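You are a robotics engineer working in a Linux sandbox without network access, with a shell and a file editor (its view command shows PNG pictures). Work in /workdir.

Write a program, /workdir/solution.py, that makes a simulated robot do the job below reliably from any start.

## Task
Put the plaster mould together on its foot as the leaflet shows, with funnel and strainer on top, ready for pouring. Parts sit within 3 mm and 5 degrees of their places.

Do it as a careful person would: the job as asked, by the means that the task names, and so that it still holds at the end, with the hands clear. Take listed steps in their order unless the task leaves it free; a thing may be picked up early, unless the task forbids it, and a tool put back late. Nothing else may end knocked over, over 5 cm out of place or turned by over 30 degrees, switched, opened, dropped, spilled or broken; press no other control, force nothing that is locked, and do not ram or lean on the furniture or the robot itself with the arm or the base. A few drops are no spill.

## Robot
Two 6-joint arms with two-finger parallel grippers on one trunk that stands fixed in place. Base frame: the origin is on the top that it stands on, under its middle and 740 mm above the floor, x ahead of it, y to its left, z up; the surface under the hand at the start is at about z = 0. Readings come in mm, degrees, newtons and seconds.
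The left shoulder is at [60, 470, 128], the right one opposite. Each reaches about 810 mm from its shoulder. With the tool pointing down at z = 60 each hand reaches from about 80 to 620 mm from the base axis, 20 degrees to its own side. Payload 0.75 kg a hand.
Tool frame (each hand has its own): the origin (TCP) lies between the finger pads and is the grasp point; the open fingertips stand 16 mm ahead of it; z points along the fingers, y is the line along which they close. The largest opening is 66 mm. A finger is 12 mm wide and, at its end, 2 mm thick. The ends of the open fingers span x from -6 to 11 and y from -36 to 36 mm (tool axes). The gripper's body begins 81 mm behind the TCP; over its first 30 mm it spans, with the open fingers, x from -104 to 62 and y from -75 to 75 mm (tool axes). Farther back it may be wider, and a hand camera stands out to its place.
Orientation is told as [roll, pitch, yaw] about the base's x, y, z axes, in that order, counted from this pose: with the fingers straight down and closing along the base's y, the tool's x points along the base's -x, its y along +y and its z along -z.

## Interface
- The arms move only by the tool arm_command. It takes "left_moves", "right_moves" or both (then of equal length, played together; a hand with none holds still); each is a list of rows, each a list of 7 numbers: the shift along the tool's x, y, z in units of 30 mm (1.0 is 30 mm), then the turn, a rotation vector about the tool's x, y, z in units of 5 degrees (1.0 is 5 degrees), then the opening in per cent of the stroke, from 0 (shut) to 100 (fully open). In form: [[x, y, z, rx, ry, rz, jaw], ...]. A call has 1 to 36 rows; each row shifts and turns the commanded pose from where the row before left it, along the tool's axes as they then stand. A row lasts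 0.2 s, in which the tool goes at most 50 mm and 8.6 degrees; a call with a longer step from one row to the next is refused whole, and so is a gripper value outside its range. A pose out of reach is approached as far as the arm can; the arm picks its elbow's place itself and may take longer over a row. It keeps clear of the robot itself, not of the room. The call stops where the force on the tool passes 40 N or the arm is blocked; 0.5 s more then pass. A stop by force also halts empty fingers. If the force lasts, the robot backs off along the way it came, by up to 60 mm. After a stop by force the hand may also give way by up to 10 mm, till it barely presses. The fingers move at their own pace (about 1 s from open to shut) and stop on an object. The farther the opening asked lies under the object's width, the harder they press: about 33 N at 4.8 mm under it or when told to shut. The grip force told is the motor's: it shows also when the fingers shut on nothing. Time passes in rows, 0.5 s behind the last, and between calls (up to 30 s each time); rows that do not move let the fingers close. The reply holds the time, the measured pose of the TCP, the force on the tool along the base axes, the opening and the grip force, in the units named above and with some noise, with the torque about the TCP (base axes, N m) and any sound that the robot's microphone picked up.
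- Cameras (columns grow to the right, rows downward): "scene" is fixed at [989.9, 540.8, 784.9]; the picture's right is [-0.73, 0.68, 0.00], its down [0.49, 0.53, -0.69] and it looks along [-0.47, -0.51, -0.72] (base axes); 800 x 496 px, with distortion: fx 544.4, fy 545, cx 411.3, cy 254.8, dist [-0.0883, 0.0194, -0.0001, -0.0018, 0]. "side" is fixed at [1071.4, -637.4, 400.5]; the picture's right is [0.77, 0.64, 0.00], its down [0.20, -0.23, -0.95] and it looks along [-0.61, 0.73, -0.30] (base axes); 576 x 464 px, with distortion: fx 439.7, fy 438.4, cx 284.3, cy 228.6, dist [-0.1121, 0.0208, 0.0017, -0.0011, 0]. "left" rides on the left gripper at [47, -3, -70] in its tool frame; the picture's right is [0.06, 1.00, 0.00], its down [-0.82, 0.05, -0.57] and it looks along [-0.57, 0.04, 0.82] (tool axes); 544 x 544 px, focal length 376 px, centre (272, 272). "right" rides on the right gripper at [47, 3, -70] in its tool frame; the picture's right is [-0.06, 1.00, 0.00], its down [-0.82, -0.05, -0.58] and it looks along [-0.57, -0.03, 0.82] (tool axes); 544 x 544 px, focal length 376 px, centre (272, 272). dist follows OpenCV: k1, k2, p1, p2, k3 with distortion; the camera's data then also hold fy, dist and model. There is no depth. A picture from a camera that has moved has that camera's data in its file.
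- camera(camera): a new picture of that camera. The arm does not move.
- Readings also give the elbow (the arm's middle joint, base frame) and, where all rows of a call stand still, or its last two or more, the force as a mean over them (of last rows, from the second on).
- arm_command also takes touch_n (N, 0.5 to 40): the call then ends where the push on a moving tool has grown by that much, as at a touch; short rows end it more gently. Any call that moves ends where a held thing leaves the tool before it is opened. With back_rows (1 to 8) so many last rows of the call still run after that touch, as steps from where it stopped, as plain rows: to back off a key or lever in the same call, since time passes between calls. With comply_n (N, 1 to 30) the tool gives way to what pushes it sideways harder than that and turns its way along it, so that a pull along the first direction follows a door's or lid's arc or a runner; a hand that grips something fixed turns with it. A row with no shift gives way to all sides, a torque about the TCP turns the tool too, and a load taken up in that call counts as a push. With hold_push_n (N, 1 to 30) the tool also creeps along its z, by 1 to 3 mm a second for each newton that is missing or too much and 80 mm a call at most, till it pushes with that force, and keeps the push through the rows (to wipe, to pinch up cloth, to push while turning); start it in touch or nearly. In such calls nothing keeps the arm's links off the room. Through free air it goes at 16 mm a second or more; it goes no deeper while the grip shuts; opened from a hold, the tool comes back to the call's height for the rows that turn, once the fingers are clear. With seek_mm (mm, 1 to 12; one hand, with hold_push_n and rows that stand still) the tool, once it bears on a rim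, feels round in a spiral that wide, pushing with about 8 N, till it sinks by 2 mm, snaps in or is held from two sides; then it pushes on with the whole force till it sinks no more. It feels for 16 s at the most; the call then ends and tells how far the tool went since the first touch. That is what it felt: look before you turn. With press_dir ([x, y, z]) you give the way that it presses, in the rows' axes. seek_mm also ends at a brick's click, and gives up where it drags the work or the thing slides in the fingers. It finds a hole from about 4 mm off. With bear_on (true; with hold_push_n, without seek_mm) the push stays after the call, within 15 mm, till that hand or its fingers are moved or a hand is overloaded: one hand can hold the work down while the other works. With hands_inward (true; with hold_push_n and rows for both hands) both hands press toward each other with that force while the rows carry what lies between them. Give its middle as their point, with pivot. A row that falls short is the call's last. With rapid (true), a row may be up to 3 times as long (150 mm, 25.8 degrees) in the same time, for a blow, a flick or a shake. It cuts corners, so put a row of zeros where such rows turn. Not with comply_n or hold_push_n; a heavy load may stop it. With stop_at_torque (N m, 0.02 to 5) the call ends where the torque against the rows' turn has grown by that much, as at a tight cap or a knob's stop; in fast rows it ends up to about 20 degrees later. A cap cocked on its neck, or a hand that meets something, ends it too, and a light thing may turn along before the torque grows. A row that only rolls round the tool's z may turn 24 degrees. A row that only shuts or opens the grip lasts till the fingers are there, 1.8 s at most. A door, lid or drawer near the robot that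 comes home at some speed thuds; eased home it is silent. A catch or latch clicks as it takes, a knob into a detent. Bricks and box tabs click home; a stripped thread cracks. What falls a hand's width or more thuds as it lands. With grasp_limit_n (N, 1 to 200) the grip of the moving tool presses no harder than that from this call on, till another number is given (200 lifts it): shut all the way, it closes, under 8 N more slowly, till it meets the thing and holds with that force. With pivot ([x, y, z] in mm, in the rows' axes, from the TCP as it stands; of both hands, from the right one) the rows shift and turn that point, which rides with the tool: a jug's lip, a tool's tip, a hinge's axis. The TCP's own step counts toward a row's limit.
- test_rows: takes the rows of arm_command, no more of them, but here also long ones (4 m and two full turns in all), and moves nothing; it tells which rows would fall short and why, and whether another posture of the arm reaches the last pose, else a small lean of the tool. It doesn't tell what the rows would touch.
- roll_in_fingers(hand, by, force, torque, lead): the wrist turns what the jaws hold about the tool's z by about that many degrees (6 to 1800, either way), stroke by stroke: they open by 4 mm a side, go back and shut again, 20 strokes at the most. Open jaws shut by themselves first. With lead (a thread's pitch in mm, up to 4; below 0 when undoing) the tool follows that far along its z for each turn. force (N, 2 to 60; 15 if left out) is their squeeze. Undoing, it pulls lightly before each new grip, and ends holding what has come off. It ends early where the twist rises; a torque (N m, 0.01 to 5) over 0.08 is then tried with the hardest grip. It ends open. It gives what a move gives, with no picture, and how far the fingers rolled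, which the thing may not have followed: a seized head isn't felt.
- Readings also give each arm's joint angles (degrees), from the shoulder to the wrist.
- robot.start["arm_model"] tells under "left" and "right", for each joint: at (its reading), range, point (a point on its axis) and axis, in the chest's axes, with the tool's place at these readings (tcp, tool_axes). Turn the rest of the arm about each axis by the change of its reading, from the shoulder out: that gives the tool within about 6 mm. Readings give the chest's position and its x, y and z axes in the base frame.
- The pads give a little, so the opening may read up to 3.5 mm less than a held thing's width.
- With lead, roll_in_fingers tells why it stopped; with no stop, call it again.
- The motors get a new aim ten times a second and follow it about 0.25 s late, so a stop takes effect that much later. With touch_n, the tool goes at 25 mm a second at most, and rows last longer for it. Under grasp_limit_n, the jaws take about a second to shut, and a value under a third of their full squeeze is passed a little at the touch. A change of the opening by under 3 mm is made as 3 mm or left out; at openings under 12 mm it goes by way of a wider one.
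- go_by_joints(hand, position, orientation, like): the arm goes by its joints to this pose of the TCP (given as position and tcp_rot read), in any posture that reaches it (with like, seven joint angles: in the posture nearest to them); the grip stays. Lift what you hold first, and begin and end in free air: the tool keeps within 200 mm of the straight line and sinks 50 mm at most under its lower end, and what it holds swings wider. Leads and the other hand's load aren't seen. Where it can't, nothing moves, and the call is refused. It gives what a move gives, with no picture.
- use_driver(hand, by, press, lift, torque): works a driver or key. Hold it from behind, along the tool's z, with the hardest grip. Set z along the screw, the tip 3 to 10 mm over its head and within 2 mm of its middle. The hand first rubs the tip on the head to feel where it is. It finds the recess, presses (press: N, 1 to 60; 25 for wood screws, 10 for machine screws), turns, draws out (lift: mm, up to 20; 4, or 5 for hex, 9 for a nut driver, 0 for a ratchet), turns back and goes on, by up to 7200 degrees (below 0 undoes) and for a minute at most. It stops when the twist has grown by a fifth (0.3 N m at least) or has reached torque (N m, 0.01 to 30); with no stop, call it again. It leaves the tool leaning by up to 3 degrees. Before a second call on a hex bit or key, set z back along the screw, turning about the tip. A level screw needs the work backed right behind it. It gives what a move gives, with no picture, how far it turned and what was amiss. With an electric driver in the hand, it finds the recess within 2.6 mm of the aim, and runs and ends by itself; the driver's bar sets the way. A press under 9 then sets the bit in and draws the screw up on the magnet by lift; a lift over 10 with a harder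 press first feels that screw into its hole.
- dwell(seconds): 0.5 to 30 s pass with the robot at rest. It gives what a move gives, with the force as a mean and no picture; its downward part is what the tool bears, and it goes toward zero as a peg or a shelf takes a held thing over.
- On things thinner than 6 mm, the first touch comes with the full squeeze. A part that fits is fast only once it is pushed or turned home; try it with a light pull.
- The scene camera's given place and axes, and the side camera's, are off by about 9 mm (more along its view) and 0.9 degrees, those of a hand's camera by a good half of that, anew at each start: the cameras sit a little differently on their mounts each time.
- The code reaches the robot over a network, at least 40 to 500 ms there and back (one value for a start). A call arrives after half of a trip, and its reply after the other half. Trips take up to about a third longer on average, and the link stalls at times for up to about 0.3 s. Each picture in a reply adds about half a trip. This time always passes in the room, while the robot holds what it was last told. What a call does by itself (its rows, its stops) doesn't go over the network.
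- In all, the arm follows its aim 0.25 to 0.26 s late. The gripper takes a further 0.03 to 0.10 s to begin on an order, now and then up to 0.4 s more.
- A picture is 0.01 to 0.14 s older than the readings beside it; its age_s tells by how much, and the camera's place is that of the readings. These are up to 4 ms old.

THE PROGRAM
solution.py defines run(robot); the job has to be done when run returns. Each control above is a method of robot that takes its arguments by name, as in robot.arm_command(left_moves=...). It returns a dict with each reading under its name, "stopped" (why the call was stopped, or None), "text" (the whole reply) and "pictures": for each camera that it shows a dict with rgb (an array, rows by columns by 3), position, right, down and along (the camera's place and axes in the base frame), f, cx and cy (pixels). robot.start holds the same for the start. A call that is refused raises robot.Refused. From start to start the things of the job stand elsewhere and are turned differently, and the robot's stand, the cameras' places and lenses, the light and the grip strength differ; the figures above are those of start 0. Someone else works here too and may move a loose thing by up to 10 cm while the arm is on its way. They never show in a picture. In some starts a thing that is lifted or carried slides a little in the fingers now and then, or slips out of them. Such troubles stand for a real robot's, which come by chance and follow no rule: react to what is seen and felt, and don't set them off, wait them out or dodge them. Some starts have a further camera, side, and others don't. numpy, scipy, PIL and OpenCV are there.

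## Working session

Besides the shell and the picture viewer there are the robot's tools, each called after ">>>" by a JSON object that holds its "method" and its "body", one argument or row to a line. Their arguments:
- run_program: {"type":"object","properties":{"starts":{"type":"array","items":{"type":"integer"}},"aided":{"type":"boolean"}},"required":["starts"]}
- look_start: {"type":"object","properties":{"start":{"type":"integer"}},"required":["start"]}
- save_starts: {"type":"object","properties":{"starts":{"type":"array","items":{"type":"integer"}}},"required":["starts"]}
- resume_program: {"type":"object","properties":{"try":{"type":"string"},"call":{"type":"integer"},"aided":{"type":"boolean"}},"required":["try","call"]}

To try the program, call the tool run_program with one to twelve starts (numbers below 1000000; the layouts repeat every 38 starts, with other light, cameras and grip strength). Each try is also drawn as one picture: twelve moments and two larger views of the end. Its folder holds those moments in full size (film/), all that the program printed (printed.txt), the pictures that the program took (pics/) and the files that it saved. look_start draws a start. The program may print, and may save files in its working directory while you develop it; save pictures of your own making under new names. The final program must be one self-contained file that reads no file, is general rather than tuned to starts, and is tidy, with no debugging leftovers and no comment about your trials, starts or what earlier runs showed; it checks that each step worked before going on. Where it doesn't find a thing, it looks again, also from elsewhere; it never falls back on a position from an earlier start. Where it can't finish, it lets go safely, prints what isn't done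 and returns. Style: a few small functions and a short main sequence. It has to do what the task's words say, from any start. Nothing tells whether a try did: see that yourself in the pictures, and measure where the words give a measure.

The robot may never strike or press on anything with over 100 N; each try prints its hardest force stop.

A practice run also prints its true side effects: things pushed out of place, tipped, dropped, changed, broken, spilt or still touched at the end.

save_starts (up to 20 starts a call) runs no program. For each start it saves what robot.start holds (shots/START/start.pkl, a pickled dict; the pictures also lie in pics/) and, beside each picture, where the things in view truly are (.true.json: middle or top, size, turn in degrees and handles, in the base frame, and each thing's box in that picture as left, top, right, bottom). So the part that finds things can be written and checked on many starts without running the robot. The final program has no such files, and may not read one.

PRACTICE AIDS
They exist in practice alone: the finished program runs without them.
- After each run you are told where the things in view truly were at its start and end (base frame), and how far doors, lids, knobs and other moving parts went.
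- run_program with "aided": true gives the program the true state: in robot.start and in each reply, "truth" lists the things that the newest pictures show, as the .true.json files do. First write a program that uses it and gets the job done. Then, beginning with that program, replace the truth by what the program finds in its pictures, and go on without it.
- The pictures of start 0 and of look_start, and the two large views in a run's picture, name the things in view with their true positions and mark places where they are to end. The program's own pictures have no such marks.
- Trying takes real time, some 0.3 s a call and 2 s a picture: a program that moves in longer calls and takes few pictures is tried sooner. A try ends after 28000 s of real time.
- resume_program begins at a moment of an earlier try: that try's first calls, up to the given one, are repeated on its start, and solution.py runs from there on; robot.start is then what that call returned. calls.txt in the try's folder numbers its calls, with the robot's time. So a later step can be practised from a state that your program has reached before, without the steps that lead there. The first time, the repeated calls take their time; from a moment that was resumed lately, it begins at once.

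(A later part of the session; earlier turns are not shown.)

```bash
cd /workdir && cat src/10_math.py src/20_shapes.py src/30_vision.py
```

```text
"""Puts the plaster vase mould together on its foot, in the order of its leaflet.

Parts are found by fitting their edges to pictures. One hand carries a part while the
other hand's camera watches and steers it into place. Units: mm, degrees, newtons.
"""
import copy
from collections import namedtuple

import cv2
import numpy as np
from scipy.spatial.transform import Rotation

# ---------------------------------------------------------------- poses

UP = np.array([0.0, 0.0, 1.0])
inv = np.linalg.inv
norm = np.linalg.norm


def shift(x=0.0, y=0.0, z=0.0):
    pose = np.eye(4)
    pose[:3, 3] = x, y, z
    return pose


def turn(axis, degrees):
    i, j = {"x": (1, 2), "y": (2, 0), "z": (0, 1)}[axis]
    pose = np.eye(4)
    pose[i, i] = pose[j, j] = np.cos(np.radians(degrees))
    pose[j, i] = np.sin(np.radians(degrees))
    pose[i, j] = -pose[j, i]
    return pose


def make_pose(axes, position):
    pose = shift(*position)
    pose[:3, :3] = axes
    return pose


def rotation(vector):
    return cv2.Rodrigues(np.radians(np.asarray(vector, float)))[0]


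def rotation_vector(axes):
    return Rotation.from_matrix(axes[:3, :3]).as_rotvec(degrees=True)


def apply(pose, points):
    return np.asarray(points, float) @ pose[:3, :3].T + pose[:3, 3]


def nudged(pose, step, pivot):
    """The pose shifted by step[:3] and turned about the pivot by the rotation vector step[3:]."""
    axes = rotation(step[3:])
    return make_pose(axes @ pose[:3, :3], axes @ (pose[:3, 3] - pivot) + pivot + step[:3])


def step_between(start, end, pivot):
    """The step with which nudged() turns start into end."""
    motion = end @ inv(start)
    return np.r_[apply(motion, pivot) - pivot, rotation_vector(motion)]


def unit(vector):
    return vector / (norm(vector, axis=-1, keepdims=True) + 1e-12)


def bearing(vector):
    return np.degrees(np.arctan2(vector[1], vector[0]))


def wrap(degrees, period=360):
    return (degrees + period / 2) % period - period / 2


def tilt_of(pose):
    return np.degrees(np.arccos(np.clip(pose[2, 2], -1, 1)))


# ---------------------------------------------------------------- shapes of the parts

def line(start, end, spacing=2.5):
    """Points along an edge, each followed by the edge's direction."""
    start, end = np.array(start, float), np.array(end, float)
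    count = max(1, round(norm(end - start) / spacing))
    points = start + (end - start) * (np.arange(count)[:, None] + 0.5) / count
    return np.hstack([points, np.tile(unit(end - start), (count, 1))])


def ring(radius, z, half_angle):
    count = round(np.radians(2 * half_angle) * radius / 2.5)
    angle = np.radians(half_angle) * ((2 * np.arange(count) + 1) / count - 1)
    cos, sin = np.cos(angle), np.sin(angle)
    return np.column_stack([radius * cos, radius * sin, z + 0 * cos, -sin, cos, 0 * cos])


def box_edges(low, high):
    corners = [np.where([k & 1, k & 2, k & 4], high, low) for k in range(8)]
    return [line(corners[k], corners[k | bit]) for k in range(8) for bit in (1, 2, 4) if not k & bit]


class Shape:
    """A turned part: its (radius, height) profile, the corners of it that show as rings, and
    the stretches of it that show as an outline. Lugs and handles are boxes."""

    def __init__(self, name, colour, profile, rings, sides, boxes=(), lines=(), half_angle=180, spin=0, rests=(0,)):
        self.name, self.colour, self.half_angle, self.spin = name, colour, half_angle, spin
        self.profile, self.sides, self.boxes = np.array(profile, float), sides, np.array(boxes, float)
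        self.fixed_edges = np.vstack([ring(*profile[i], half_angle) for i in rings] + list(lines)
                                     + [edge for box in boxes for edge in box_edges(*box)])
        rims = [ring(r, z, half_angle)[:, :3] for r, z in profile if r > 1]
        self.hull = np.vstack(rims + [self.fixed_edges[:, :3]])
        self.sparse = self.hull[np.unique(np.round(self.hull / 19), axis=0, return_index=True)[1]]
        self.middle = (self.hull.min(0) + self.hull.max(0)) / 2
        self.radius = norm(self.hull - self.middle, axis=1).max()
        self.rests = [shift(*-np.r_[apply(pose, self.middle)[:2], apply(pose, self.hull)[:, 2].min()]) @ pose
                      for pose in (turn("y", angle) for angle in rests)]
        section = np.zeros((400, 300), np.uint8)
        cv2.fillPoly(section, [np.round((self.profile + [0, 2]) * 64).astype(np.int32)], 1, shift=4)
        self.depth = cv2.distanceTransform(section, cv2.DIST_L2, 3) / 4

    def contains(self, points):
        x, y, z = np.moveaxis(points, -1, 0)
        radius = np.hypot(x, y)
        rows, columns = np.clip(z * 4 + 8.5, 0, 399).astype(int), np.minimum(radius * 4 + 0.5, 299).astype(int)
        inside = self.depth[rows, columns] > 0.45
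        if self.half_angle < 180:
            key = np.maximum(0, 3.1 - 0.8 * abs(radius - KEY_RADIUS))
            inside &= 0.866 * x - 0.5 * abs(y) > 0.45 - np.sign(y) * key
        for low, high in self.boxes:
            inside |= ((points > low + 0.3) & (points < high - 0.3)).all(-1)
        return inside

    def edges(self, eye):
        """The fixed edges, and the outline of the round faces as seen from the eye."""
        found = [self.fixed_edges]
        for i in self.sides:
            (r0, z0), (r1, z1) = self.profile[i], self.profile[i + 1]
            cos = (r0 - (r1 - r0) / (z1 - z0) * (z0 - eye[2])) / max(np.hypot(eye[0], eye[1]), 1e-6)
            for sign in (-1, 1) if abs(cos) < 1 else ():
                angle = wrap(bearing(eye) + sign * np.degrees(np.arccos(cos)))
                if abs(angle) < self.half_angle:
                    found.append(line(*apply(turn("z", angle), [(r0, 0, z0), (r1, 0, z1)])))
        return np.vstack(found)


KEY_RADIUS = 40.8
WALL_PROFILE = [(50.9, 0), (50.9, 66.2), (46.9, 66.2), (46.9, 88.1), (44.85, 90), (23.1, 90), (20.9, 88),
                (20.9, 83.1), (16.4, 83.1), (16.3, 76), (17.5, 70), (20.3, 62), (24.3, 55), (28.3, 48),
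                (31, 42), (32.1, 36), (31.7, 30), (30.3, 22), (27.9, 15), (23.3, 7), (17.7, 0)]


def wall_face_edges(side, key_width):
    """The edges of one joint face of a wall: its groove (side -1) or its tongue (side 1)."""
    def at(radius, z, height=0.0):
        return apply(turn("z", 60 * side), (radius, height - 0.15 * side, z))

    inner, outer = KEY_RADIUS - key_width, KEY_RADIUS + key_width
    outline = WALL_PROFILE[:4], [(inner, 90)] + WALL_PROFILE[5:] + [(inner, 0), (inner, 90)]
    edges = [line(at(*a), at(*b)) for chain in outline for a, b in zip(chain, chain[1:])]
    edges += [line(at(KEY_RADIUS, 0, 3.1), at(KEY_RADIUS, 90, 3.1)), line(at(outer, 0), at(outer, 66))]
    return edges + [line(at(r, z), at(KEY_RADIUS, z, 3.1)) for r in (inner, outer) for z in (0, 90)]


FOOT = Shape("foot", "pale", [(0, 0), (66, 0), (66, 28.3), (64.5, 30), (54.1, 30), (52, 28), (52, 20), (0, 20)],
             rings=[1, 2, 3, 4, 5, 6], sides=[1])
WALL = Shape("wall", "pale", WALL_PROFILE, rings=[0, 1, 2, 3, 4, 5, 8, 20], sides=[0, 2], half_angle=59.8,
             lines=wall_face_edges(-1, 4.2) + wall_face_edges(1, 3.8), spin=360, rests=(0, 90, -90))
HOOP = Shape("hoop", "red", [(48.3, 0), (50.8, 0), (50.8, 18), (48.4, 18)], rings=[0, 1, 2, 3], sides=[1], spin=180,
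             boxes=[((50.5, -6.2, 1.5), (73, 6.2, 16.5)), ((-73, -6.2, 1.5), (-50.5, 6.2, 16.5))])
COLLAR = Shape("collar", "pale", [(14.2, 0), (19.5, 0), (20, 6.5), (29, 6.5), (29, 29.3), (28.4, 30.5),
                                   (15.6, 30.5), (14.2, 29)], rings=[0, 1, 3, 4, 5, 6], sides=[3])
FUNNEL = Shape("funnel", "blue", [(9.7, 0), (12, 0), (13.4, 4.2), (13.4, 20.1), (21.1, 20.1), (41, 50), (41, 64),
                                  (38, 64), (38, 51), (18.5, 23), (9.7, 22)],
               rings=[0, 1, 3, 4, 5, 6, 7], sides=[1, 2, 4, 5], rests=(180,))
STRAINER = Shape("strainer", "pale", [(0, 0), (34.6, 0), (34.6, 11.5), (43, 11.5), (43, 13.9), (32.3, 13.9),
                                      (31.9, 1), (0, 1)], rings=[1, 3, 4, 5, 6], sides=[1], spin=360,
                 boxes=[((42.6, -5.9, 13.3), (91.7, 5.9, 21))])


class Gripper:
    """The room that a gripper takes at some opening, in its tool frame."""
    middle, radius = np.array([0.0, 0.0, -70.0]), 150.0

    def __init__(self, width, margin):
        self.width, self.margin = width, margin

    def contains(self, points):
        x, y, z = np.moveaxis(points, -1, 0)
        back, out, margin = 16 - z, abs(y) - self.width / 2, self.margin
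        finger = ((back > -margin) & (back < 100) & (out > -margin) & (out < np.minimum(2 + 0.45 * back, 34) + margin)
                  & (x > -1.4 - 0.36 * back - margin) & (x < np.minimum(8.7 + 0.21 * back, 22) + margin))
        knuckle = (z < -30) & (z > -85) & (out > -margin) & (out < 34 + margin) & (x > 0) & (x < 24 + margin)
        body = (z < -78) & (abs(y) < np.where(z > -112, 70, 35)) & (abs(x + 5) < 35)
        return finger | knuckle | body


class Thing:
    """A shape at a pose. sd tells how far off that pose may be: x, y, z, then turns about them."""

    def __init__(self, shape, pose, sd=None):
        self.shape, self.pose, self.sd, self.score = shape, pose, sd, 0.0

    @property
    def pivot(self):
        return apply(self.pose, self.shape.middle)


# ---------------------------------------------------------------- fitting shapes to pictures

class View:
    """A picture without distortion, and the pose of its camera (x right, y down, z along)."""

    def __init__(self, picture):
        self.rgb = np.ascontiguousarray(picture["rgb"])
        self.focus = np.array([picture["f"], picture.get("fy", picture["f"])], float)
        self.centre = np.array([picture["cx"], picture["cy"]]) - 0.5
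        if "dist" in picture:
            lens = np.array([[self.focus[0], 0, self.centre[0]], [0, self.focus[1], self.centre[1]], [0, 0, 1]])
            self.rgb = cv2.undistort(self.rgb, lens, np.array(picture["dist"], float))
        left, _, right = np.linalg.svd(np.column_stack([picture[axis] for axis in ("right", "down", "along")]))
        self.pose = make_pose(left @ right, picture["position"])
        self.size = np.array(self.rgb.shape[1::-1])
        self.smooth = cv2.GaussianBlur(self.rgb.astype(np.float32), (0, 0), 0.75)
        self.grain = max(0.5, float(np.median(abs(np.diff(self.smooth, axis=1)))))
        self.sd, self.lever, self.blockers, self.cache = None, np.zeros(3), [], {}

    @property
    def pivot(self):
        return apply(self.pose, self.lever)

    def project(self, points):
        local = (points - self.pose[:3, 3]) @ self.pose[:3, :3]
        return local[..., :2] / np.maximum(local[..., 2:], 1.0) * self.focus + self.centre

    def rays(self, pixels):
        return np.insert((pixels - self.centre) / self.focus, 2, 1.0, axis=-1) @ self.pose[:3, :3].T

    def ground(self, pixels, height):
        rays = self.rays(np.asarray(pixels, float))
        return self.pose[:3, 3] + rays * (height - self.pose[2, 3]) / np.minimum(rays[..., 2:], -1e-3)

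    def shows(self, pixels, border=3):
        return ((pixels > border) & (pixels < self.size - 1 - border)).all(-1)

    def trace(self, pose, edges):
        """Where edges at this pose lie in the picture, and the picture's directions across them."""
        pixels = self.project(apply(pose, edges[:, :3]))
        along = self.project(apply(pose, edges[:, :3] + 0.1 * edges[:, 3:])) - pixels
        return pixels, unit(along)[:, ::-1] * [-1, 1]

    def sample(self, pixels, across, offsets, sideways=0.0):
        spots = (pixels + across[:, ::-1] * [-sideways, sideways])[:, None] + across[:, None] * offsets[:, None]
        spots = spots.astype(np.float32)
        return cv2.remap(self.smooth, spots[..., 0], spots[..., 1], cv2.INTER_CUBIC, borderMode=cv2.BORDER_REPLICATE)

    def steps_across(self, pixels, across, span):
        """The offsets at which the colour steps, within span of each pixel, and how clearly (0 to 1)."""
        offsets = np.arange(-span - 1, span + 1.1, 0.5)
        colours = sum(self.sample(pixels, across, offsets, sideways) for sideways in (-1.3, 0, 1.3)) / 3
        slope = norm(colours[:, 2:] - colours[:, :-2], axis=2) / 1.73
        where, strength = peaks(slope, offsets[1:-1])
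        return where, np.clip((strength - 1.5 * self.grain) / (5 + 2 * self.grain), 0, 3) ** 0.5


def peaks(curves, offsets):
    """The refined place and the height of each local maximum; the height is 0 elsewhere."""
    before, here, after = curves[:, :-2], curves[:, 1:-1], curves[:, 2:]
    fine = 0.5 * (before - after) / np.minimum(before - 2 * here + after, -1e-6)
    return (offsets[1:-1] + np.clip(fine, -0.5, 0.5) * (offsets[1] - offsets[0]),
            np.where((here > before) & (here >= after), here, 0))


def hidden(points, eye, blockers):
    """Which of the points the blockers hide from the eye."""
    result = np.zeros(len(points), bool)
    for blocker in blockers:
        shape, local = blocker.shape, inv(blocker.pose)
        starts, end = apply(local, points), apply(local, eye)
        ways = unit(end - starts)
        nearest = ((shape.middle - starts) * ways).sum(1)
        half = np.sqrt(np.maximum(shape.radius ** 2 - ((shape.middle - starts) ** 2).sum(1) + nearest ** 2, 0))
        first, last = np.maximum(nearest - half, 0.8), np.minimum(nearest + half, norm(end - starts, axis=1) - 8)
        test = np.flatnonzero((last > first) & ~result)
        if len(test):
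            along = np.linspace(first[test], last[test], 110, axis=1, dtype=np.float32)[..., None]
            spots = starts[test, None].astype(np.float32) + ways[test, None].astype(np.float32) * along
            result[test] = shape.contains(spots).any(1)
    return result


def grippers_in(view):
    return [Thing(blocker.shape, view.pose @ blocker.pose) for blocker in view.blockers]


def visible_edges(view, thing, others=(), every=1):
    eye = view.pose[:3, 3]
    edges = thing.shape.edges(apply(inv(thing.pose), eye))[::every]
    points = apply(thing.pose, edges[:, :3])
    not_end_on = abs(((edges[:, 3:] @ thing.pose[:3, :3].T) * unit(eye - points)).sum(1)) < 0.93
    keep = not_end_on & view.shows(view.project(points))
    blockers = [thing] + [other for other in others if other is not thing] + grippers_in(view)
    return edges[keep][~hidden(points[keep], eye, blockers)]


def edge_equations(view, thing, edges, span):
    """The colour steps near each edge point, and how the point moves in the picture with a
    small shift of the thing or a turn of it about the origin."""
    pixels, across = view.trace(thing.pose, edges)
    points = apply(thing.pose, edges[:, :3])
    local = (points - view.pose[:3, 3]) @ view.pose[:3, :3]
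    pull = across * view.focus / local[:, 2:]
    pull = np.column_stack([pull, -(pull * local[:, :2]).sum(1) / local[:, 2]]) @ view.pose[:3, :3].T
    where, clear = view.steps_across(pixels, across, span)
    return points, pull, where, clear * view.shows(pixels)[:, None]


def adjust(views, things, spans, priors=None, edges=None, others=()):
    """Moves those views and things that have an sd till the edges lie on the pictures, looking
    spans pixels far, round by round. Each thing's score becomes the share of its edges found."""
    free = [item for item in [*views, *things] if item.sd is not None]
    priors = priors or [item.pose for item in free]
    edges = edges or [[visible_edges(view, thing, [*things, *others]) for thing in things] for view in views]
    pairs = [(v, t, e) for v, row in zip(views, edges) for t, e in zip(things, row) if len(e) > 5]
    stiffness = np.concatenate([item.sd for item in free]).astype(float) ** -2
    for thing in things:
        thing.score = 0.0
    if not pairs:
        return
    for span in spans:
        blocks = []
        for view, thing, seen in pairs:
            points, pull, where, clear = edge_equations(view, thing, seen, span)
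            signs = [(item is thing) - (item is view) for item in free]
            slope = np.hstack([sign * np.hstack([pull, np.radians(np.cross(points - item.pivot, pull))])
                               for sign, item in zip(signs, free)])
            blocks.append((slope, where, clear, np.full(len(points), things.index(thing))))
        slope, where, clear, owner = (np.concatenate(column) for column in zip(*blocks))
        drift = np.concatenate([step_between(prior, item.pose, item.pivot) for prior, item in zip(priors, free)])
        step, rows = np.zeros(len(drift)), np.arange(len(slope))
        for width in np.array([0.6, 0.45, 0.33, 0.25]) * span:
            misses = where - (slope @ step)[:, None]
            best = (clear / (1 + (misses / (1.5 * width)) ** 2)).argmax(1)
            miss, found = misses[rows, best], np.minimum(clear[rows, best], 1)
            weight = found / (1 + (miss / width) ** 2) ** 2 / max(1.0, 2 * width) ** 2
            step = np.linalg.solve((slope.T * weight) @ slope + np.diag(stiffness),
                                   (slope.T * weight) @ where[rows, best] - stiffness * drift)
        for k, item in enumerate(free):
            item.pose = nudged(item.pose, step[6 * k:6 * k + 6], item.pivot)
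    for k, thing in enumerate(things):
        thing.score = float((found * np.exp(-miss ** 2))[owner == k].sum() / max(30, (owner == k).sum()))


def edge_maps(view):
    """For each of eight directions, how clearly the colour steps that way at each pixel."""
    if "edges" not in view.cache:
        blurred = cv2.GaussianBlur(view.smooth, (0, 0), 0.8)
        dx, dy = cv2.Sobel(blurred, -1, 1, 0) / 8, cv2.Sobel(blurred, -1, 0, 1) / 8
        total = np.sqrt((dx ** 2 + dy ** 2).mean(2)) + 1e-6
        clear = np.clip((total - view.grain) / (4 + view.grain), 0, 1.5) ** 0.7
        maps = [np.sqrt(((dx * np.cos(a) + dy * np.sin(a)) ** 2).mean(2)) / total for a in np.arange(8) * np.pi / 8]
        view.cache["edges"] = [(clear * share ** 6).astype(np.float32) for share in maps]
    return view.cache["edges"]


def sum_of_shifts(maps, pixels, reach):
    """The mean of maps[k] at pixels[k] + shift, for all shifts up to reach."""
    total = np.zeros((2 * reach + 1, 2 * reach + 1), np.float32)
    for layer, (x, y) in zip(maps, np.round(pixels).astype(int) - reach):
        window = layer[max(y, 0):max(y + 2 * reach + 1, 0), max(x, 0):max(x + 2 * reach + 1, 0)]
        total[max(-y, 0):max(-y, 0) + window.shape[0], max(-x, 0):max(-x, 0) + window.shape[1]] += window
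    return total / max(len(pixels), 1)


def edge_shifts(view, maps, things, edges, reach):
    """How well the things' edges lie on the picture, for all shifts up to reach."""
    pixels, across = (np.vstack(x) for x in zip(*[view.trace(t.pose, e) for t, e in zip(things, edges)]))
    directions = np.round(np.arctan2(across[:, 1], across[:, 0]) * 8 / np.pi).astype(int) % 8
    return sum_of_shifts([maps[k] for k in directions], pixels, reach)


def sideways_step(view, point, pixels):
    """The step that moves a point by so many pixels in the picture."""
    depth = (point - view.pose[:3, 3]) @ view.pose[:3, 2]
    return np.r_[view.pose[:3, :2] @ (pixels / view.focus * depth), 0, 0, 0]


def track(view, things, reach, others=(), tries=6):
    """Fits one free view to fixed things, or one free thing to a view, from up to reach mm off."""
    free = view if view.sd is not None else things[0]
    prior, scene = free.pose, [*things, *others]
    edges = [visible_edges(view, thing, scene) for thing in things]
    counts = np.array([len(seen) for seen in edges])
    if counts.sum() < 20:
        return 0.0
    centre = np.vstack([apply(t.pose, e[:, :3]) for t, e in zip(things, edges)]).mean(0)
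    pixels = int(min(90, reach * view.focus[0] / norm(centre - view.pose[:3, 3])) + 2)
    scores = cv2.GaussianBlur(edge_shifts(view, edge_maps(view), things, edges, pixels), (0, 0), 1.5)
    offset = sideways_step(view, centre, np.array(cv2.minMaxLoc(scores)[3]) - pixels) * (-1 if free is view else 1)
    dice, results = np.random.default_rng(0), []
    for attempt in range(tries):
        jitter = dice.normal(size=6) * np.r_[1, 1, 1, 0.7 * np.minimum(free.sd[3:], [10, 10, 4])] * (attempt > 1)
        jitter[:3] += view.pose[:3, 2] * dice.normal() * min(reach / 3, 6) * (attempt > 1)
        free.pose = nudged(prior, offset * (attempt != 1) + jitter, centre)
        adjust([view], things, (9, 6, 4, 3, 2), [prior], [edges])
        results.append((counts @ [thing.score for thing in things], free.pose))
    free.pose = max(results, key=lambda result: result[0])[1]
    adjust([view], things, (3, 2, 2), [prior], others=others)
    return counts @ [thing.score for thing in things] / counts.sum()


FINGER_EDGES = [((8.85, 2.19, 15), (13.93, 12.88, -10)), ((-0.37, -0.09, 15.8), (7.13, -0.09, 15.8)),
                ((-1.87, 0.1, 14), (-16.01, 4.04, -25))]


def fit_mount(view, mount, width):
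    """The camera's true pose in the tool frame, from the outline of the dark fingers in its
    picture, and the share of that outline found."""
    sides = [np.vstack([line(*np.add(ends, (0, width / 2, 0)) * (1, side, 1), 1.0) for ends in FINGER_EDGES])
             for side in (-1, 1)]
    cores = np.repeat([(4, -width / 2 - 2, 0), (4, width / 2 + 2, 0)], len(sides[0]), axis=0)
    edges, fingers, stiffness = np.vstack(sides), Thing(None, np.eye(4)), np.array([4, 4, 6, 0.4, 0.4, 0.4]) ** -2
    view.pose, rows = mount, np.arange(len(edges))
    for span in (50, 35, 25, 15, 10, 6, 4, 3):
        pixels, across = view.trace(fingers.pose, edges)
        outward = np.sign(((pixels - view.project(cores)) * across).sum(1))[:, None]
        offsets = np.arange(-span - 3, span + 3.1, 0.5)
        grey = view.sample(pixels, across * outward, offsets).mean(2)
        where, rise = peaks((grey[:, 7:-5] - grey[:, 5:-7]) * (grey[:, :-12] < 90), offsets[6:-6])
        best = (rise * np.exp(-0.5 * (where / span) ** 2)).argmax(1)
        target, found = where[rows, best], (rise[rows, best] > 4) & view.shows(pixels)
        points, pull = edge_equations(view, fingers, edges, 1)[:2]
        slope = -outward * np.hstack([pull, np.radians(np.cross(points - view.pose[:3, 3], pull))])
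        drift, step = step_between(mount, view.pose, view.pose[:3, 3]), np.zeros(6)
        for _ in range(5):
            weight = found / ((span / 5) ** 2 + (target - slope @ step) ** 2)
            step = np.linalg.solve((slope.T * weight) @ slope + np.diag(stiffness),
                                   (slope.T * weight) @ target - stiffness * drift)
        view.pose = nudged(view.pose, step, view.pose[:3, 3])
    return view.pose, np.mean(found & (abs(target - slope @ step) < 0.7))
```

```bash
cd /workdir && cat src/35_find.py src/40_arm.py src/50_room.py
```

```text
# ---------------------------------------------------------------- finding parts on the table

WORK_AREA = np.array([[200, -660], [720, 660]])
LEAFLET_FRONT, LEAFLET_HALF_WIDTH = 290, 245


def loose(shape, reach=12):
    """How far a resting part may lie off a guess. Flat parts may lean on the edge of a board."""
    lean = 10 if shape in (HOOP, STRAINER) else 3
    return np.array([reach, reach, reach, lean, lean, 8.0])


def grown(mask, pixels):
    return cv2.dilate(mask.astype(np.uint8), cv2.getStructuringElement(cv2.MORPH_ELLIPSE, (2 * pixels + 1,) * 2)) > 0


def colour_masks(view, middle):
    """Where the picture is paler, bluer or redder than the wood, in the work area and clear of the fingers."""
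    log = np.log(cv2.GaussianBlur(view.smooth, (0, 0), 1) + 5)
    lit = log.mean(2) > np.median(log.mean(2))
    blue, red = (tint - np.median(tint[lit]) for tint in (log[..., 2] - log[..., 0], log[..., 0] - log[..., 1]))
    grid = np.stack(np.meshgrid(*(np.arange(4, size, 8) for size in view.size)), -1)
    ground = view.ground(grid, 20)
    covered = hidden(ground.reshape(-1, 3), view.pose[:3, 3], grippers_in(view)).reshape(grid.shape[:2])
    free = ~grown(covered, 1) & ((ground[..., :2] > WORK_AREA[0]) & (ground[..., :2] < WORK_AREA[1])).all(-1)
    free &= (ground[..., 0] > LEAFLET_FRONT + 5) | (abs(ground[..., 1] - middle) > LEAFLET_HALF_WIDTH)
    free = cv2.resize(free.astype(np.uint8), view.size, interpolation=cv2.INTER_NEAREST) > 0
    masks = {"pale": (blue > 0.135) & (blue < 0.62), "blue": blue > 0.62, "red": red > 0.27}
    return {colour: mask & free for colour, mask in masks.items()}, free


def silhouette(view, thing):
    outline = cv2.convexHull(view.project(apply(thing.pose, thing.shape.hull)).clip(-5000, 5000).astype(np.int32))
    return cv2.fillConvexPoly(np.zeros(view.rgb.shape[:2], np.uint8), outline, 1) > 0


def resting_things(shape, place):
    """The ways in which a shape may rest at a place."""
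    for rest in shape.rests:
        for yaw in range(0, (shape.spin or 1) if abs(rest[2, 2]) > 0.99 else 360, 18):
            yield Thing(shape, shift(*place) @ turn("z", yaw) @ rest, loose(shape))


def explain(view, maps, seed, shapes, known):
    """The resting part that best explains the picture round a pixel."""
    guesses = []
    for shape in shapes:
        for thing in resting_things(shape, (0, 0, 5)):
            thing.pose = shift(*(view.ground(seed, thing.pivot[2]) - thing.pivot)) @ thing.pose
            edges = visible_edges(view, thing, known, every=2)
            if len(edges) > 30:
                reach = int(45 * view.focus[0] / norm(thing.pivot - view.pose[:3, 3]))
                _, best, _, place = cv2.minMaxLoc(edge_shifts(view, maps, [thing], [edges], reach))
                middle = view.ground(view.project(thing.pivot) + place - reach, thing.pivot[2])
                thing.pose = shift(*(middle - thing.pivot)) @ thing.pose
                guesses.append((best * len(edges) ** 0.3, thing))
    ranked = [thing for _, thing in sorted(guesses, key=lambda guess: -guess[0])]
    trials = [thing for shape in shapes for thing in [t for t in ranked[:20] if t.shape is shape][:4]]
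    for thing in trials:
        track(view, [thing], 5, known, tries=3)
    return trials


def merit(view, thing, blob, free):
    shown = silhouette(view, thing)
    return thing.score * np.sqrt((shown & blob).sum() / max(1, (shown & free | blob).sum()))


def find_parts(view, shapes, known, middle):
    """The parts of these shapes that the picture shows beside the known things."""
    (masks, free), found = colour_masks(view, middle), []
    for colour, mask in masks.items():
        wanted = [shape for shape in shapes if shape.colour == colour]
        near = grown(mask, 4) | ~free
        maps = [cv2.GaussianBlur(layer * near - 0.5 * ~near, (0, 0), 1.5) for layer in edge_maps(view)]
        left = ~grown(~grown(mask, 50), 50) if colour == "red" else ~grown(~grown(mask, 3), 3)
        for thing in known:
            left &= ~grown(silhouette(view, thing), 10)
        for _ in range(8 if wanted else 0):
            _, depth, _, seed = cv2.minMaxLoc(cv2.distanceTransform(left.astype(np.uint8), cv2.DIST_L2, 3))
            if depth < 9:
                break
            blob = cv2.connectedComponents(left.astype(np.uint8))[1]
            blob = blob == blob[seed[::-1]]
            seed = np.clip(np.mean(np.nonzero(blob), 1)[::-1], np.subtract(seed, 30), np.add(seed, 30))
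            trials = explain(view, maps, seed, wanted, [*known, *found])
            best = max(trials, key=lambda thing: merit(view, thing, blob, free), default=None)
            if best and merit(view, best, blob, free) > 0.42 and free[silhouette(view, best)].mean() > 0.72:
                found.append(best)
                left &= ~grown(silhouette(view, best), 10)
            else:
                left &= ~blob
    return found


def bare_spots(view, middle):
    """The places where the picture shows a hand's breadth of bare table, not of a darker board."""
    masks, free = colour_masks(view, middle)
    light = np.log(cv2.GaussianBlur(view.smooth.mean(2), (0, 0), 1.5) + 5)
    step = cv2.morphologyEx(light, cv2.MORPH_GRADIENT, np.ones((5, 5)))
    bare = free & ~masks["pale"] & (step < 0.13) & (light > np.percentile(light[free], 75) - 0.3)
    spots = np.mgrid[340:620:20, -560:561:20].reshape(2, -1).T
    disc = np.vstack([ring(radius, 0, 180)[:, :3] for radius in (15, 35, 55)])
    pixels = view.project(np.insert(spots, 2, 0, axis=1)[:, None] + disc)
    seen = view.shows(pixels).all(1)
    columns, rows = np.moveaxis(pixels[seen].astype(int), -1, 0)
    return [tuple(spot) for spot in spots[seen][bare[rows, columns].mean(1) > 0.995]]


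# ---------------------------------------------------------------- the arms

UPPER_ARM, FOREARM, HAND_LENGTH, ELBOW_BEND = 305.94, 300.0, 199.8, 11.31
JOINT_RANGE = np.array([[-100, -75, 30, -165, 12, -168], [100, 66, 160, 165, 121, 168]])
FRICTION_LAG = np.array([[-0.15, -1.15, -0.4, -0.15, -0.35, -0.05], [0.15, 0.5, 0.15, 0.15, 0.15, 0.05]])
CAMERA_MOUNTS = {"left": make_pose(rotation((-28.09, -26.45, 83.63)), (47.22, -2.81, -69.89)),
                 "right": make_pose(rotation((-26.89, -28.54, 90.22)), (47.47, 2.78, -69.43))}
FULL_OPENING = 66.0


class Trouble(Exception):
    """A step did not work."""


def euler(order, angles):
    flat = np.nan_to_num(angles).reshape(-1, len(order))
    return Rotation.from_euler(order, flat, degrees=True).as_matrix().reshape(*angles.shape[:-1], 3, 3)


def spread(start, end, count):
    """So many poses along the straight way from start to end, slow at both ends."""
    step = step_between(start, end, start[:3, 3])
    return np.array([nudged(start, share * step, start[:3, 3]) for share in eased(count)])


def eased(count):
    return np.sin(np.linspace(0, np.pi / 2, count + 1)[1:]) ** 2


class Hand:
    """One arm with its gripper and camera. Poses are true ones: the readings, corrected by the
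    error that the cameras last showed."""

    def __init__(self, robot, side):
        self.robot, self.side, self.reading = robot, side, robot.start
        self.shoulder = np.add(robot.start["arm_model"][side]["point"][1], robot.start["chest position"])
        self.aim, self.trim, self.error = self.read_pose, np.zeros(3), np.zeros(6)
        self.opening, self.load, self.grip, self.grasp = FULL_OPENING, None, None, None
        self.last_view, self.other = View(robot.start["pictures"][side]), None
        self.mount = fit_mount(self.last_view, CAMERA_MOUNTS[side], self.width)[0]

    @property
    def width(self):
        return self.reading[self.side + "_width"]

    @property
    def read_pose(self):
        axes = euler("xyz", np.array(self.reading[self.side + "_tcp_rot"])) * [-1, 1, -1]
        return make_pose(axes, self.reading[self.side + "_position"])

    @property
    def pose(self):
        return nudged(self.read_pose, self.error, self.read_pose[:3, 3])

    def joints(self, poses):
        """The joint angles for tool poses, NaN where they are out of reach."""
        axes = rotation(-self.error[3:]) @ poses[..., :3, :3]
        x, y, z = np.moveaxis(poses[..., :3, 3] - self.error[:3] - HAND_LENGTH * axes[..., 2] - self.shoulder, -1, 0)
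        reach, slant = np.sqrt(x * x + y * y + z * z), np.arctan2(np.hypot(x, y), z)
        with np.errstate(invalid="ignore"):
            upper = slant - np.arccos((UPPER_ARM ** 2 + reach ** 2 - FOREARM ** 2) / (2 * UPPER_ARM * reach))
            fore = slant + np.arccos((FOREARM ** 2 + reach ** 2 - UPPER_ARM ** 2) / (2 * FOREARM * reach))
        wrist = euler("ZY", np.degrees(np.stack([np.arctan2(y, x), fore], -1))).swapaxes(-1, -2) @ axes
        angles = [np.arctan2(y, x), upper, fore - upper, np.arctan2(wrist[..., 1, 2], wrist[..., 0, 2]),
                  np.arccos(np.clip(wrist[..., 2, 2], -1, 1)), np.arctan2(wrist[..., 2, 1], -wrist[..., 2, 0])]
        return np.degrees(np.stack(angles, -1)) + [0, -ELBOW_BEND, ELBOW_BEND, 0, 0, 0]

    def links(self, joints, true=True):
        """The elbow's places and the tool's poses for joint angles."""
        upper = euler("ZY", joints[..., :2] + [0, ELBOW_BEND])
        fore = upper @ euler("Y", joints[..., 2:3] - ELBOW_BEND)
        axes, elbow = fore @ euler("ZYZ", joints[..., 3:]), self.shoulder + UPPER_ARM * upper[..., 2]
        poses = np.zeros((*joints.shape[:-1], 4, 4)) + np.eye(4)
        poses[..., :3, 3] = elbow + FOREARM * fore[..., 2] + HAND_LENGTH * axes[..., 2] + self.error[:3] * true
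        poses[..., :3, :3] = rotation(self.error[3:] * true) @ axes
        return elbow, poses

    def send(self, aims, **options):
        """Commands these poses, one a row, and tells why the arm stopped, if it did."""
        steps = inv(np.array([self.aim, *aims[:-1]])) @ aims
        jaw = 100 * min(self.opening, FULL_OPENING) / FULL_OPENING
        rows = [[*(step[:3, 3] / 30).tolist(), *(rotation_vector(step) / 5).tolist(), float(jaw)] for step in steps]
        for first in range(0, len(rows), 36):
            self.reading = self.robot.arm_command(**{self.side + "_moves": rows[first:first + 36]}, **options)
            if self.reading["stopped"]:
                self.aim = self.read_pose
                return self.reading["stopped"]
        self.aim = aims[-1]
        return None

    def follow(self, path, **options):
        """Goes through these joint angles, each command leading by what friction would hold back."""
        if np.isnan(path).any():
            raise Trouble(f"the {self.side} arm cannot reach there")
        side, aims = np.full(6, 0.5), []
        for before, joints in zip([self.joints(self.pose), *path], path):
            side = np.clip(side + (joints - before) / 0.06, 0, 1)
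            aims.append(joints + FRICTION_LAG[0] * (1 - side) + FRICTION_LAG[1] * side)
        stop = self.send(shift(*self.trim) @ self.links(np.array(aims), true=False)[1], **options)
        if self.load:
            self.load.pose = self.pose @ inv(self.grasp)
        if stop and not options:
            raise Trouble(f"the {self.side} arm was stopped: {stop}")
        return stop

    def swing(self, corners):
        """Goes by its joints through these postures."""
        path = [self.joints(self.pose)]
        for corner in corners:
            poses = self.links(np.linspace(path[-1], corner, 11))[1]
            steps = np.array([step_between(a, b, a[:3, 3]) for a, b in zip(poses, poses[1:])])
            count = int(10 * max(norm(steps[:, :3], axis=1).max() / 18, norm(steps[:, 3:], axis=1).max() / 4)) + 3
            path += list(path[-1] + (corner - path[-1]) * eased(count)[:, None])
        self.follow(np.array(path[1:]))

    def slide(self, goal, pace=10.0, **options):
        """Goes straight to the goal, by about pace mm a row."""
        step = step_between(self.pose, goal, self.pose[:3, 3])
        count = int(max(norm(step[:3]) / pace, norm(step[3:]) / 3)) + 3
        return self.follow(self.joints(spread(self.pose, goal, count)), **options)

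    def settle(self, goal, within=1.0):
        """Goes to a goal in free air and corrects till it is there, trimming out the arm's sag."""
        for _ in range(4):
            self.slide(goal)
            miss = goal[:3, 3] - self.pose[:3, 3]
            self.trim = np.clip(self.trim + 0.55 * miss, -12, 12)
            if norm(miss * [1, 1, 0.5]) < within:
                break

    def set_opening(self, opening):
        self.opening = opening
        self.send(np.array([self.aim] * 7))

    def view(self):
        view = View(self.robot.camera(camera=self.side)["pictures"][self.side])
        view.read_pose = view.pose @ inv(CAMERA_MOUNTS[self.side])
        view.pose = nudged(view.read_pose, self.error, view.read_pose[:3, 3]) @ self.mount
        view.lever = inv(self.mount)[:3, 3]
        view.blockers = [Thing(Gripper(self.width, 1.5), inv(self.mount)),
                         Thing(Gripper(self.other.width, 3), inv(view.pose) @ self.other.pose)]
        self.last_view = view
        return view

    def believe(self, view):
        """Takes the pose of a fitted view for where the hand truly is."""
        self.error = step_between(view.read_pose, view.pose @ inv(self.mount), view.read_pose[:3, 3])


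# ---------------------------------------------------------------- keeping clear

BOARD_TOP = 10
HAND_BOXES = np.array([[(-104, -75, -135), (62, 75, -81)], [(30, -22, -95), (66, 22, -56)]], float)
HAND_CORNERS = np.array([np.where([k & 1, k & 2, k & 4], high, low) for low, high in HAND_BOXES for k in range(8)])


class Bench:
    """The two hands, the parts found so far, and those of them that are built into the mould."""

    def __init__(self, robot):
        self.robot, self.hands = robot, [Hand(robot, "left"), Hand(robot, "right")]
        self.hands[0].other, self.hands[1].other = self.hands[::-1]
        self.things, self.built, self.spots, self.middle = [], [], [], 0.0

    def obstacles(self, hand, skip=()):
        """Points to keep clear of, each followed by the room to leave round it: the leaflet, the
        parts and, if a hand is given, the other arm."""
        groups = [roomy([(LEAFLET_FRONT - 0.52 * z, self.middle + y, z) for z in range(0, 271, 30)
                         for y in np.linspace(-LEAFLET_HALF_WIDTH, LEAFLET_HALF_WIDTH, 15)], 0)]
        groups += [roomy(apply(thing.pose, thing.shape.sparse), 0) for thing in self.things
                   if thing not in skip and not (hand and thing is hand.load)]
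        return np.vstack(groups + ([arm_points(hand.other, hand.other.pose)] if hand else []))


def roomy(points, room):
    return np.insert(np.array(points, float), 3, room, axis=1)


def arm_points(hand, pose):
    body = [(x, y, z) for x in np.linspace(-104, 62, 5) for y in np.linspace(-75, 75, 5) for z in (-81, -135)]
    body += [(x, y, z) for x in (-25, 25) for y in (-45, 45) for z in (-45, -190)] + [(55, 0, -56)]
    forearm = np.linspace(hand.links(hand.joints(pose))[0], apply(pose, (0, 0, -HAND_LENGTH)), 8)
    return np.vstack([roomy(apply(pose, body), 12), roomy(apply(pose, fingertips(hand.width)), 0), roomy(forearm, 60)])


def fingertips(opening):
    return np.array([(x, side * (opening / 2 + 2), 16) for x in (-1.4, 8.6) for side in (-1, 1)])


def box_gap(points, low, high):
    return np.maximum(low - points, points - high).max(-1)


def rod_gap(points, starts, ends):
    ways, offsets = (ends - starts)[:, None], points - starts[:, None]
    share = np.clip((offsets * ways).sum(-1) / (ways ** 2).sum(-1), 0, 1)
    return norm(offsets - share[..., None] * ways, axis=-1)


def clearance(hand, joints, opening, obstacles):
    """For each posture, how far the arm, its gripper and its load stay from obstacles and boards."""
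    elbows, poses = hand.links(joints)
    wrists, points = poses[:, :3, 3] - HAND_LENGTH * poses[:, :3, 2], obstacles[:, :3]
    local = (points - poses[:, None, :3, 3]) @ poses[:, :3, :3]
    x, back, out = local[..., 0], 16 - local[..., 2], abs(local[..., 1]) - np.reshape(opening, (-1, 1)) / 2
    gaps = [np.max([-back, back - 100, -out, out - 2 - 0.45 * back, -1.4 - 0.36 * back - x, x - 8.6 - 0.25 * back], 0),
            box_gap(local, (-45, -45, -230), (45, 45, -81)), rod_gap(points, elbows, wrists) - 45]
    gaps += [box_gap(local, *box) for box in HAND_BOXES]
    if hand.load:
        hull = hand.load.shape.hull
        gaps.append(box_gap(apply(hand.grasp, local), hull.min(0), hull.max(0)))
    lowest = np.minimum((poses[:, 2, :3] @ HAND_CORNERS.T).min(1) + poses[:, 2, 3], wrists[:, 2] - 45)
    return np.minimum((np.min(gaps, 0) - obstacles[:, 3]).min(1), lowest - BOARD_TOP + 4)


def joint_margin(joints):
    return np.nan_to_num(np.minimum(joints - JOINT_RANGE[0], JOINT_RANGE[1] - joints).min(-1), nan=-99)


def way_clearance(hand, corners, obstacles):
    """How far a way through these postures stays from everything, with more room asked in its middle."""
    counts = [int(abs(b - a).dot([1, 1, 0.8, 0.4, 0.4, 0.25]) / 3) + 2 for a, b in zip(corners, corners[1:])]
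    joints = np.vstack([np.linspace(a, b, n) for a, b, n in zip(corners, corners[1:], counts)])
    gaps, poses = clearance(hand, joints, max(hand.width, 1), obstacles), hand.links(joints)[1]
    low = apply(inv(hand.grasp), hand.load.shape.sparse) if hand.load else fingertips(hand.width)
    gaps = np.minimum(gaps, (poses[:, 2, :3] @ low.T).min(1) + poses[:, 2, 3] - BOARD_TOP + 4)
    from_ends = [gaps[end] - 3 + 0.12 * norm(poses[:, :3, 3] - poses[end, :3, 3], axis=1) for end in (0, -1)]
    return (gaps - np.minimum(np.minimum(*from_ends), 16)).min()


def ways(start, end):
    """Ways from one posture to another, the plain ones first: straight, lifted, or drawn back."""
    yield [start, end]
    for rise in (4, 8, 13, 19, 27):
        for fold in (0, 0.8):
            up = np.array([0, -rise * (1 + fold), rise * 2 * fold, 0, -rise * fold, 0])
            yield [start, start + up, end + up, end]
            yield [start, start + up, end]
            yield [start, end + up, end]
    high = np.array([0, -25, 95, 0, 80, 0.0])
    for swivel in ((start[0] + end[0]) / 2, 0):
        yield [start, start - [0, 15, 0, 0, 0, 0], high + [swivel, 0, 0, 0, 0, 0], end - [0, 15, 0, 0, 0, 0], end]


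def travel(bench, hand, goal):
    """Takes the hand to a pose by the first clear way. The other hand makes room if there is none."""
    if joint_margin(hand.joints(goal)) < -5:
        raise Trouble(f"the {hand.side} arm cannot reach there")
    for last_chance in (False, True):
        obstacles = bench.obstacles(hand)
        for corners in ways(hand.joints(hand.pose), hand.joints(goal)):
            if joint_margin(np.array(corners[1:])).min() > -5 and way_clearance(hand, corners, obstacles) >= 0:
                return hand.swing(corners[1:])
        if last_chance or hand.other.load or np.allclose(goal, home(hand)):
            raise Trouble(f"no clear way for the {hand.side} arm")
        travel(bench, hand.other, home(hand.other))


def looking(hand, eye, target, roll=0, top=UP):
    """The tool pose with the camera at the eye and aimed at the target."""
    along = unit(np.subtract(target, eye))
    right = unit(np.cross(along, top))
    return make_pose(np.column_stack([right, np.cross(along, right), along]), eye) @ turn("z", roll) @ inv(hand.mount)


def overhead(hand, x, y, height=410):
    return looking(hand, (x, y, height), (x + 30, y, 0), top=(1, 0, 0))


def home(hand):
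    return overhead(hand, 400, 0.92 * hand.shoulder[1])


def viewpoint(bench, hand, thing, tools, avoid=()):
    """The pose from which the hand's camera best sees a thing and the mould, while the other
    hand is at any of the tool poses. Eyes near those to avoid are left out."""
    centre = (thing.pivot + [*bench.built[0].pivot[:2], thing.pivot[2] / 2]) / 2
    eyes = [apply(shift(*centre) @ turn("z", azimuth) @ turn("y", -rise), (distance, 0, 0))
            for azimuth in range(0, 360, 15) for rise, distance in ((22, 215), (35, 215), (48, 230), (30, 270))]
    eyes = [eye for eye in eyes if all(norm(eye - old) > 90 for old in avoid)]
    poses = np.array([[looking(hand, eye, centre, roll) for roll in range(0, 360, 45)] for eye in eyes])
    joints = hand.joints(poses)
    obstacles = np.vstack([bench.obstacles(None), roomy(apply(thing.pose, thing.shape.sparse), 25)]
                          + [arm_points(hand.other, tool) for tool in tools])
    ease = np.minimum(joint_margin(joints), 15) - 0.03 * abs(joints - hand.joints(hand.pose))[..., 3:].sum(-1)
    reachable = joint_margin(joints) > 3
    reachable[reachable] = clearance(hand, joints[reachable], FULL_OPENING, obstacles) > 20
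    ease[~reachable] = -np.inf
    view, options = copy.copy(hand.last_view), []
    for row in np.flatnonzero(reachable.any(1)):
        pose = poses[row, ease[row].argmax()]
        view.pose = pose @ hand.mount
        view.blockers = [Thing(Gripper(FULL_OPENING, 2), inv(hand.mount)), Thing(Gripper(35, 3), inv(view.pose) @ tools[0])]
        seen = [len(visible_edges(view, t, [thing, *bench.built], every=4)) for t in (thing, bench.built[0])]
        options.append((seen[0] * seen[1] ** 0.3 * (60 + ease[row].max()) / norm(eyes[row] - centre), pose))
    if not options:
        raise Trouble(f"the {hand.side} hand has nowhere to look from")
    return max(options, key=lambda option: option[0])[1]
```

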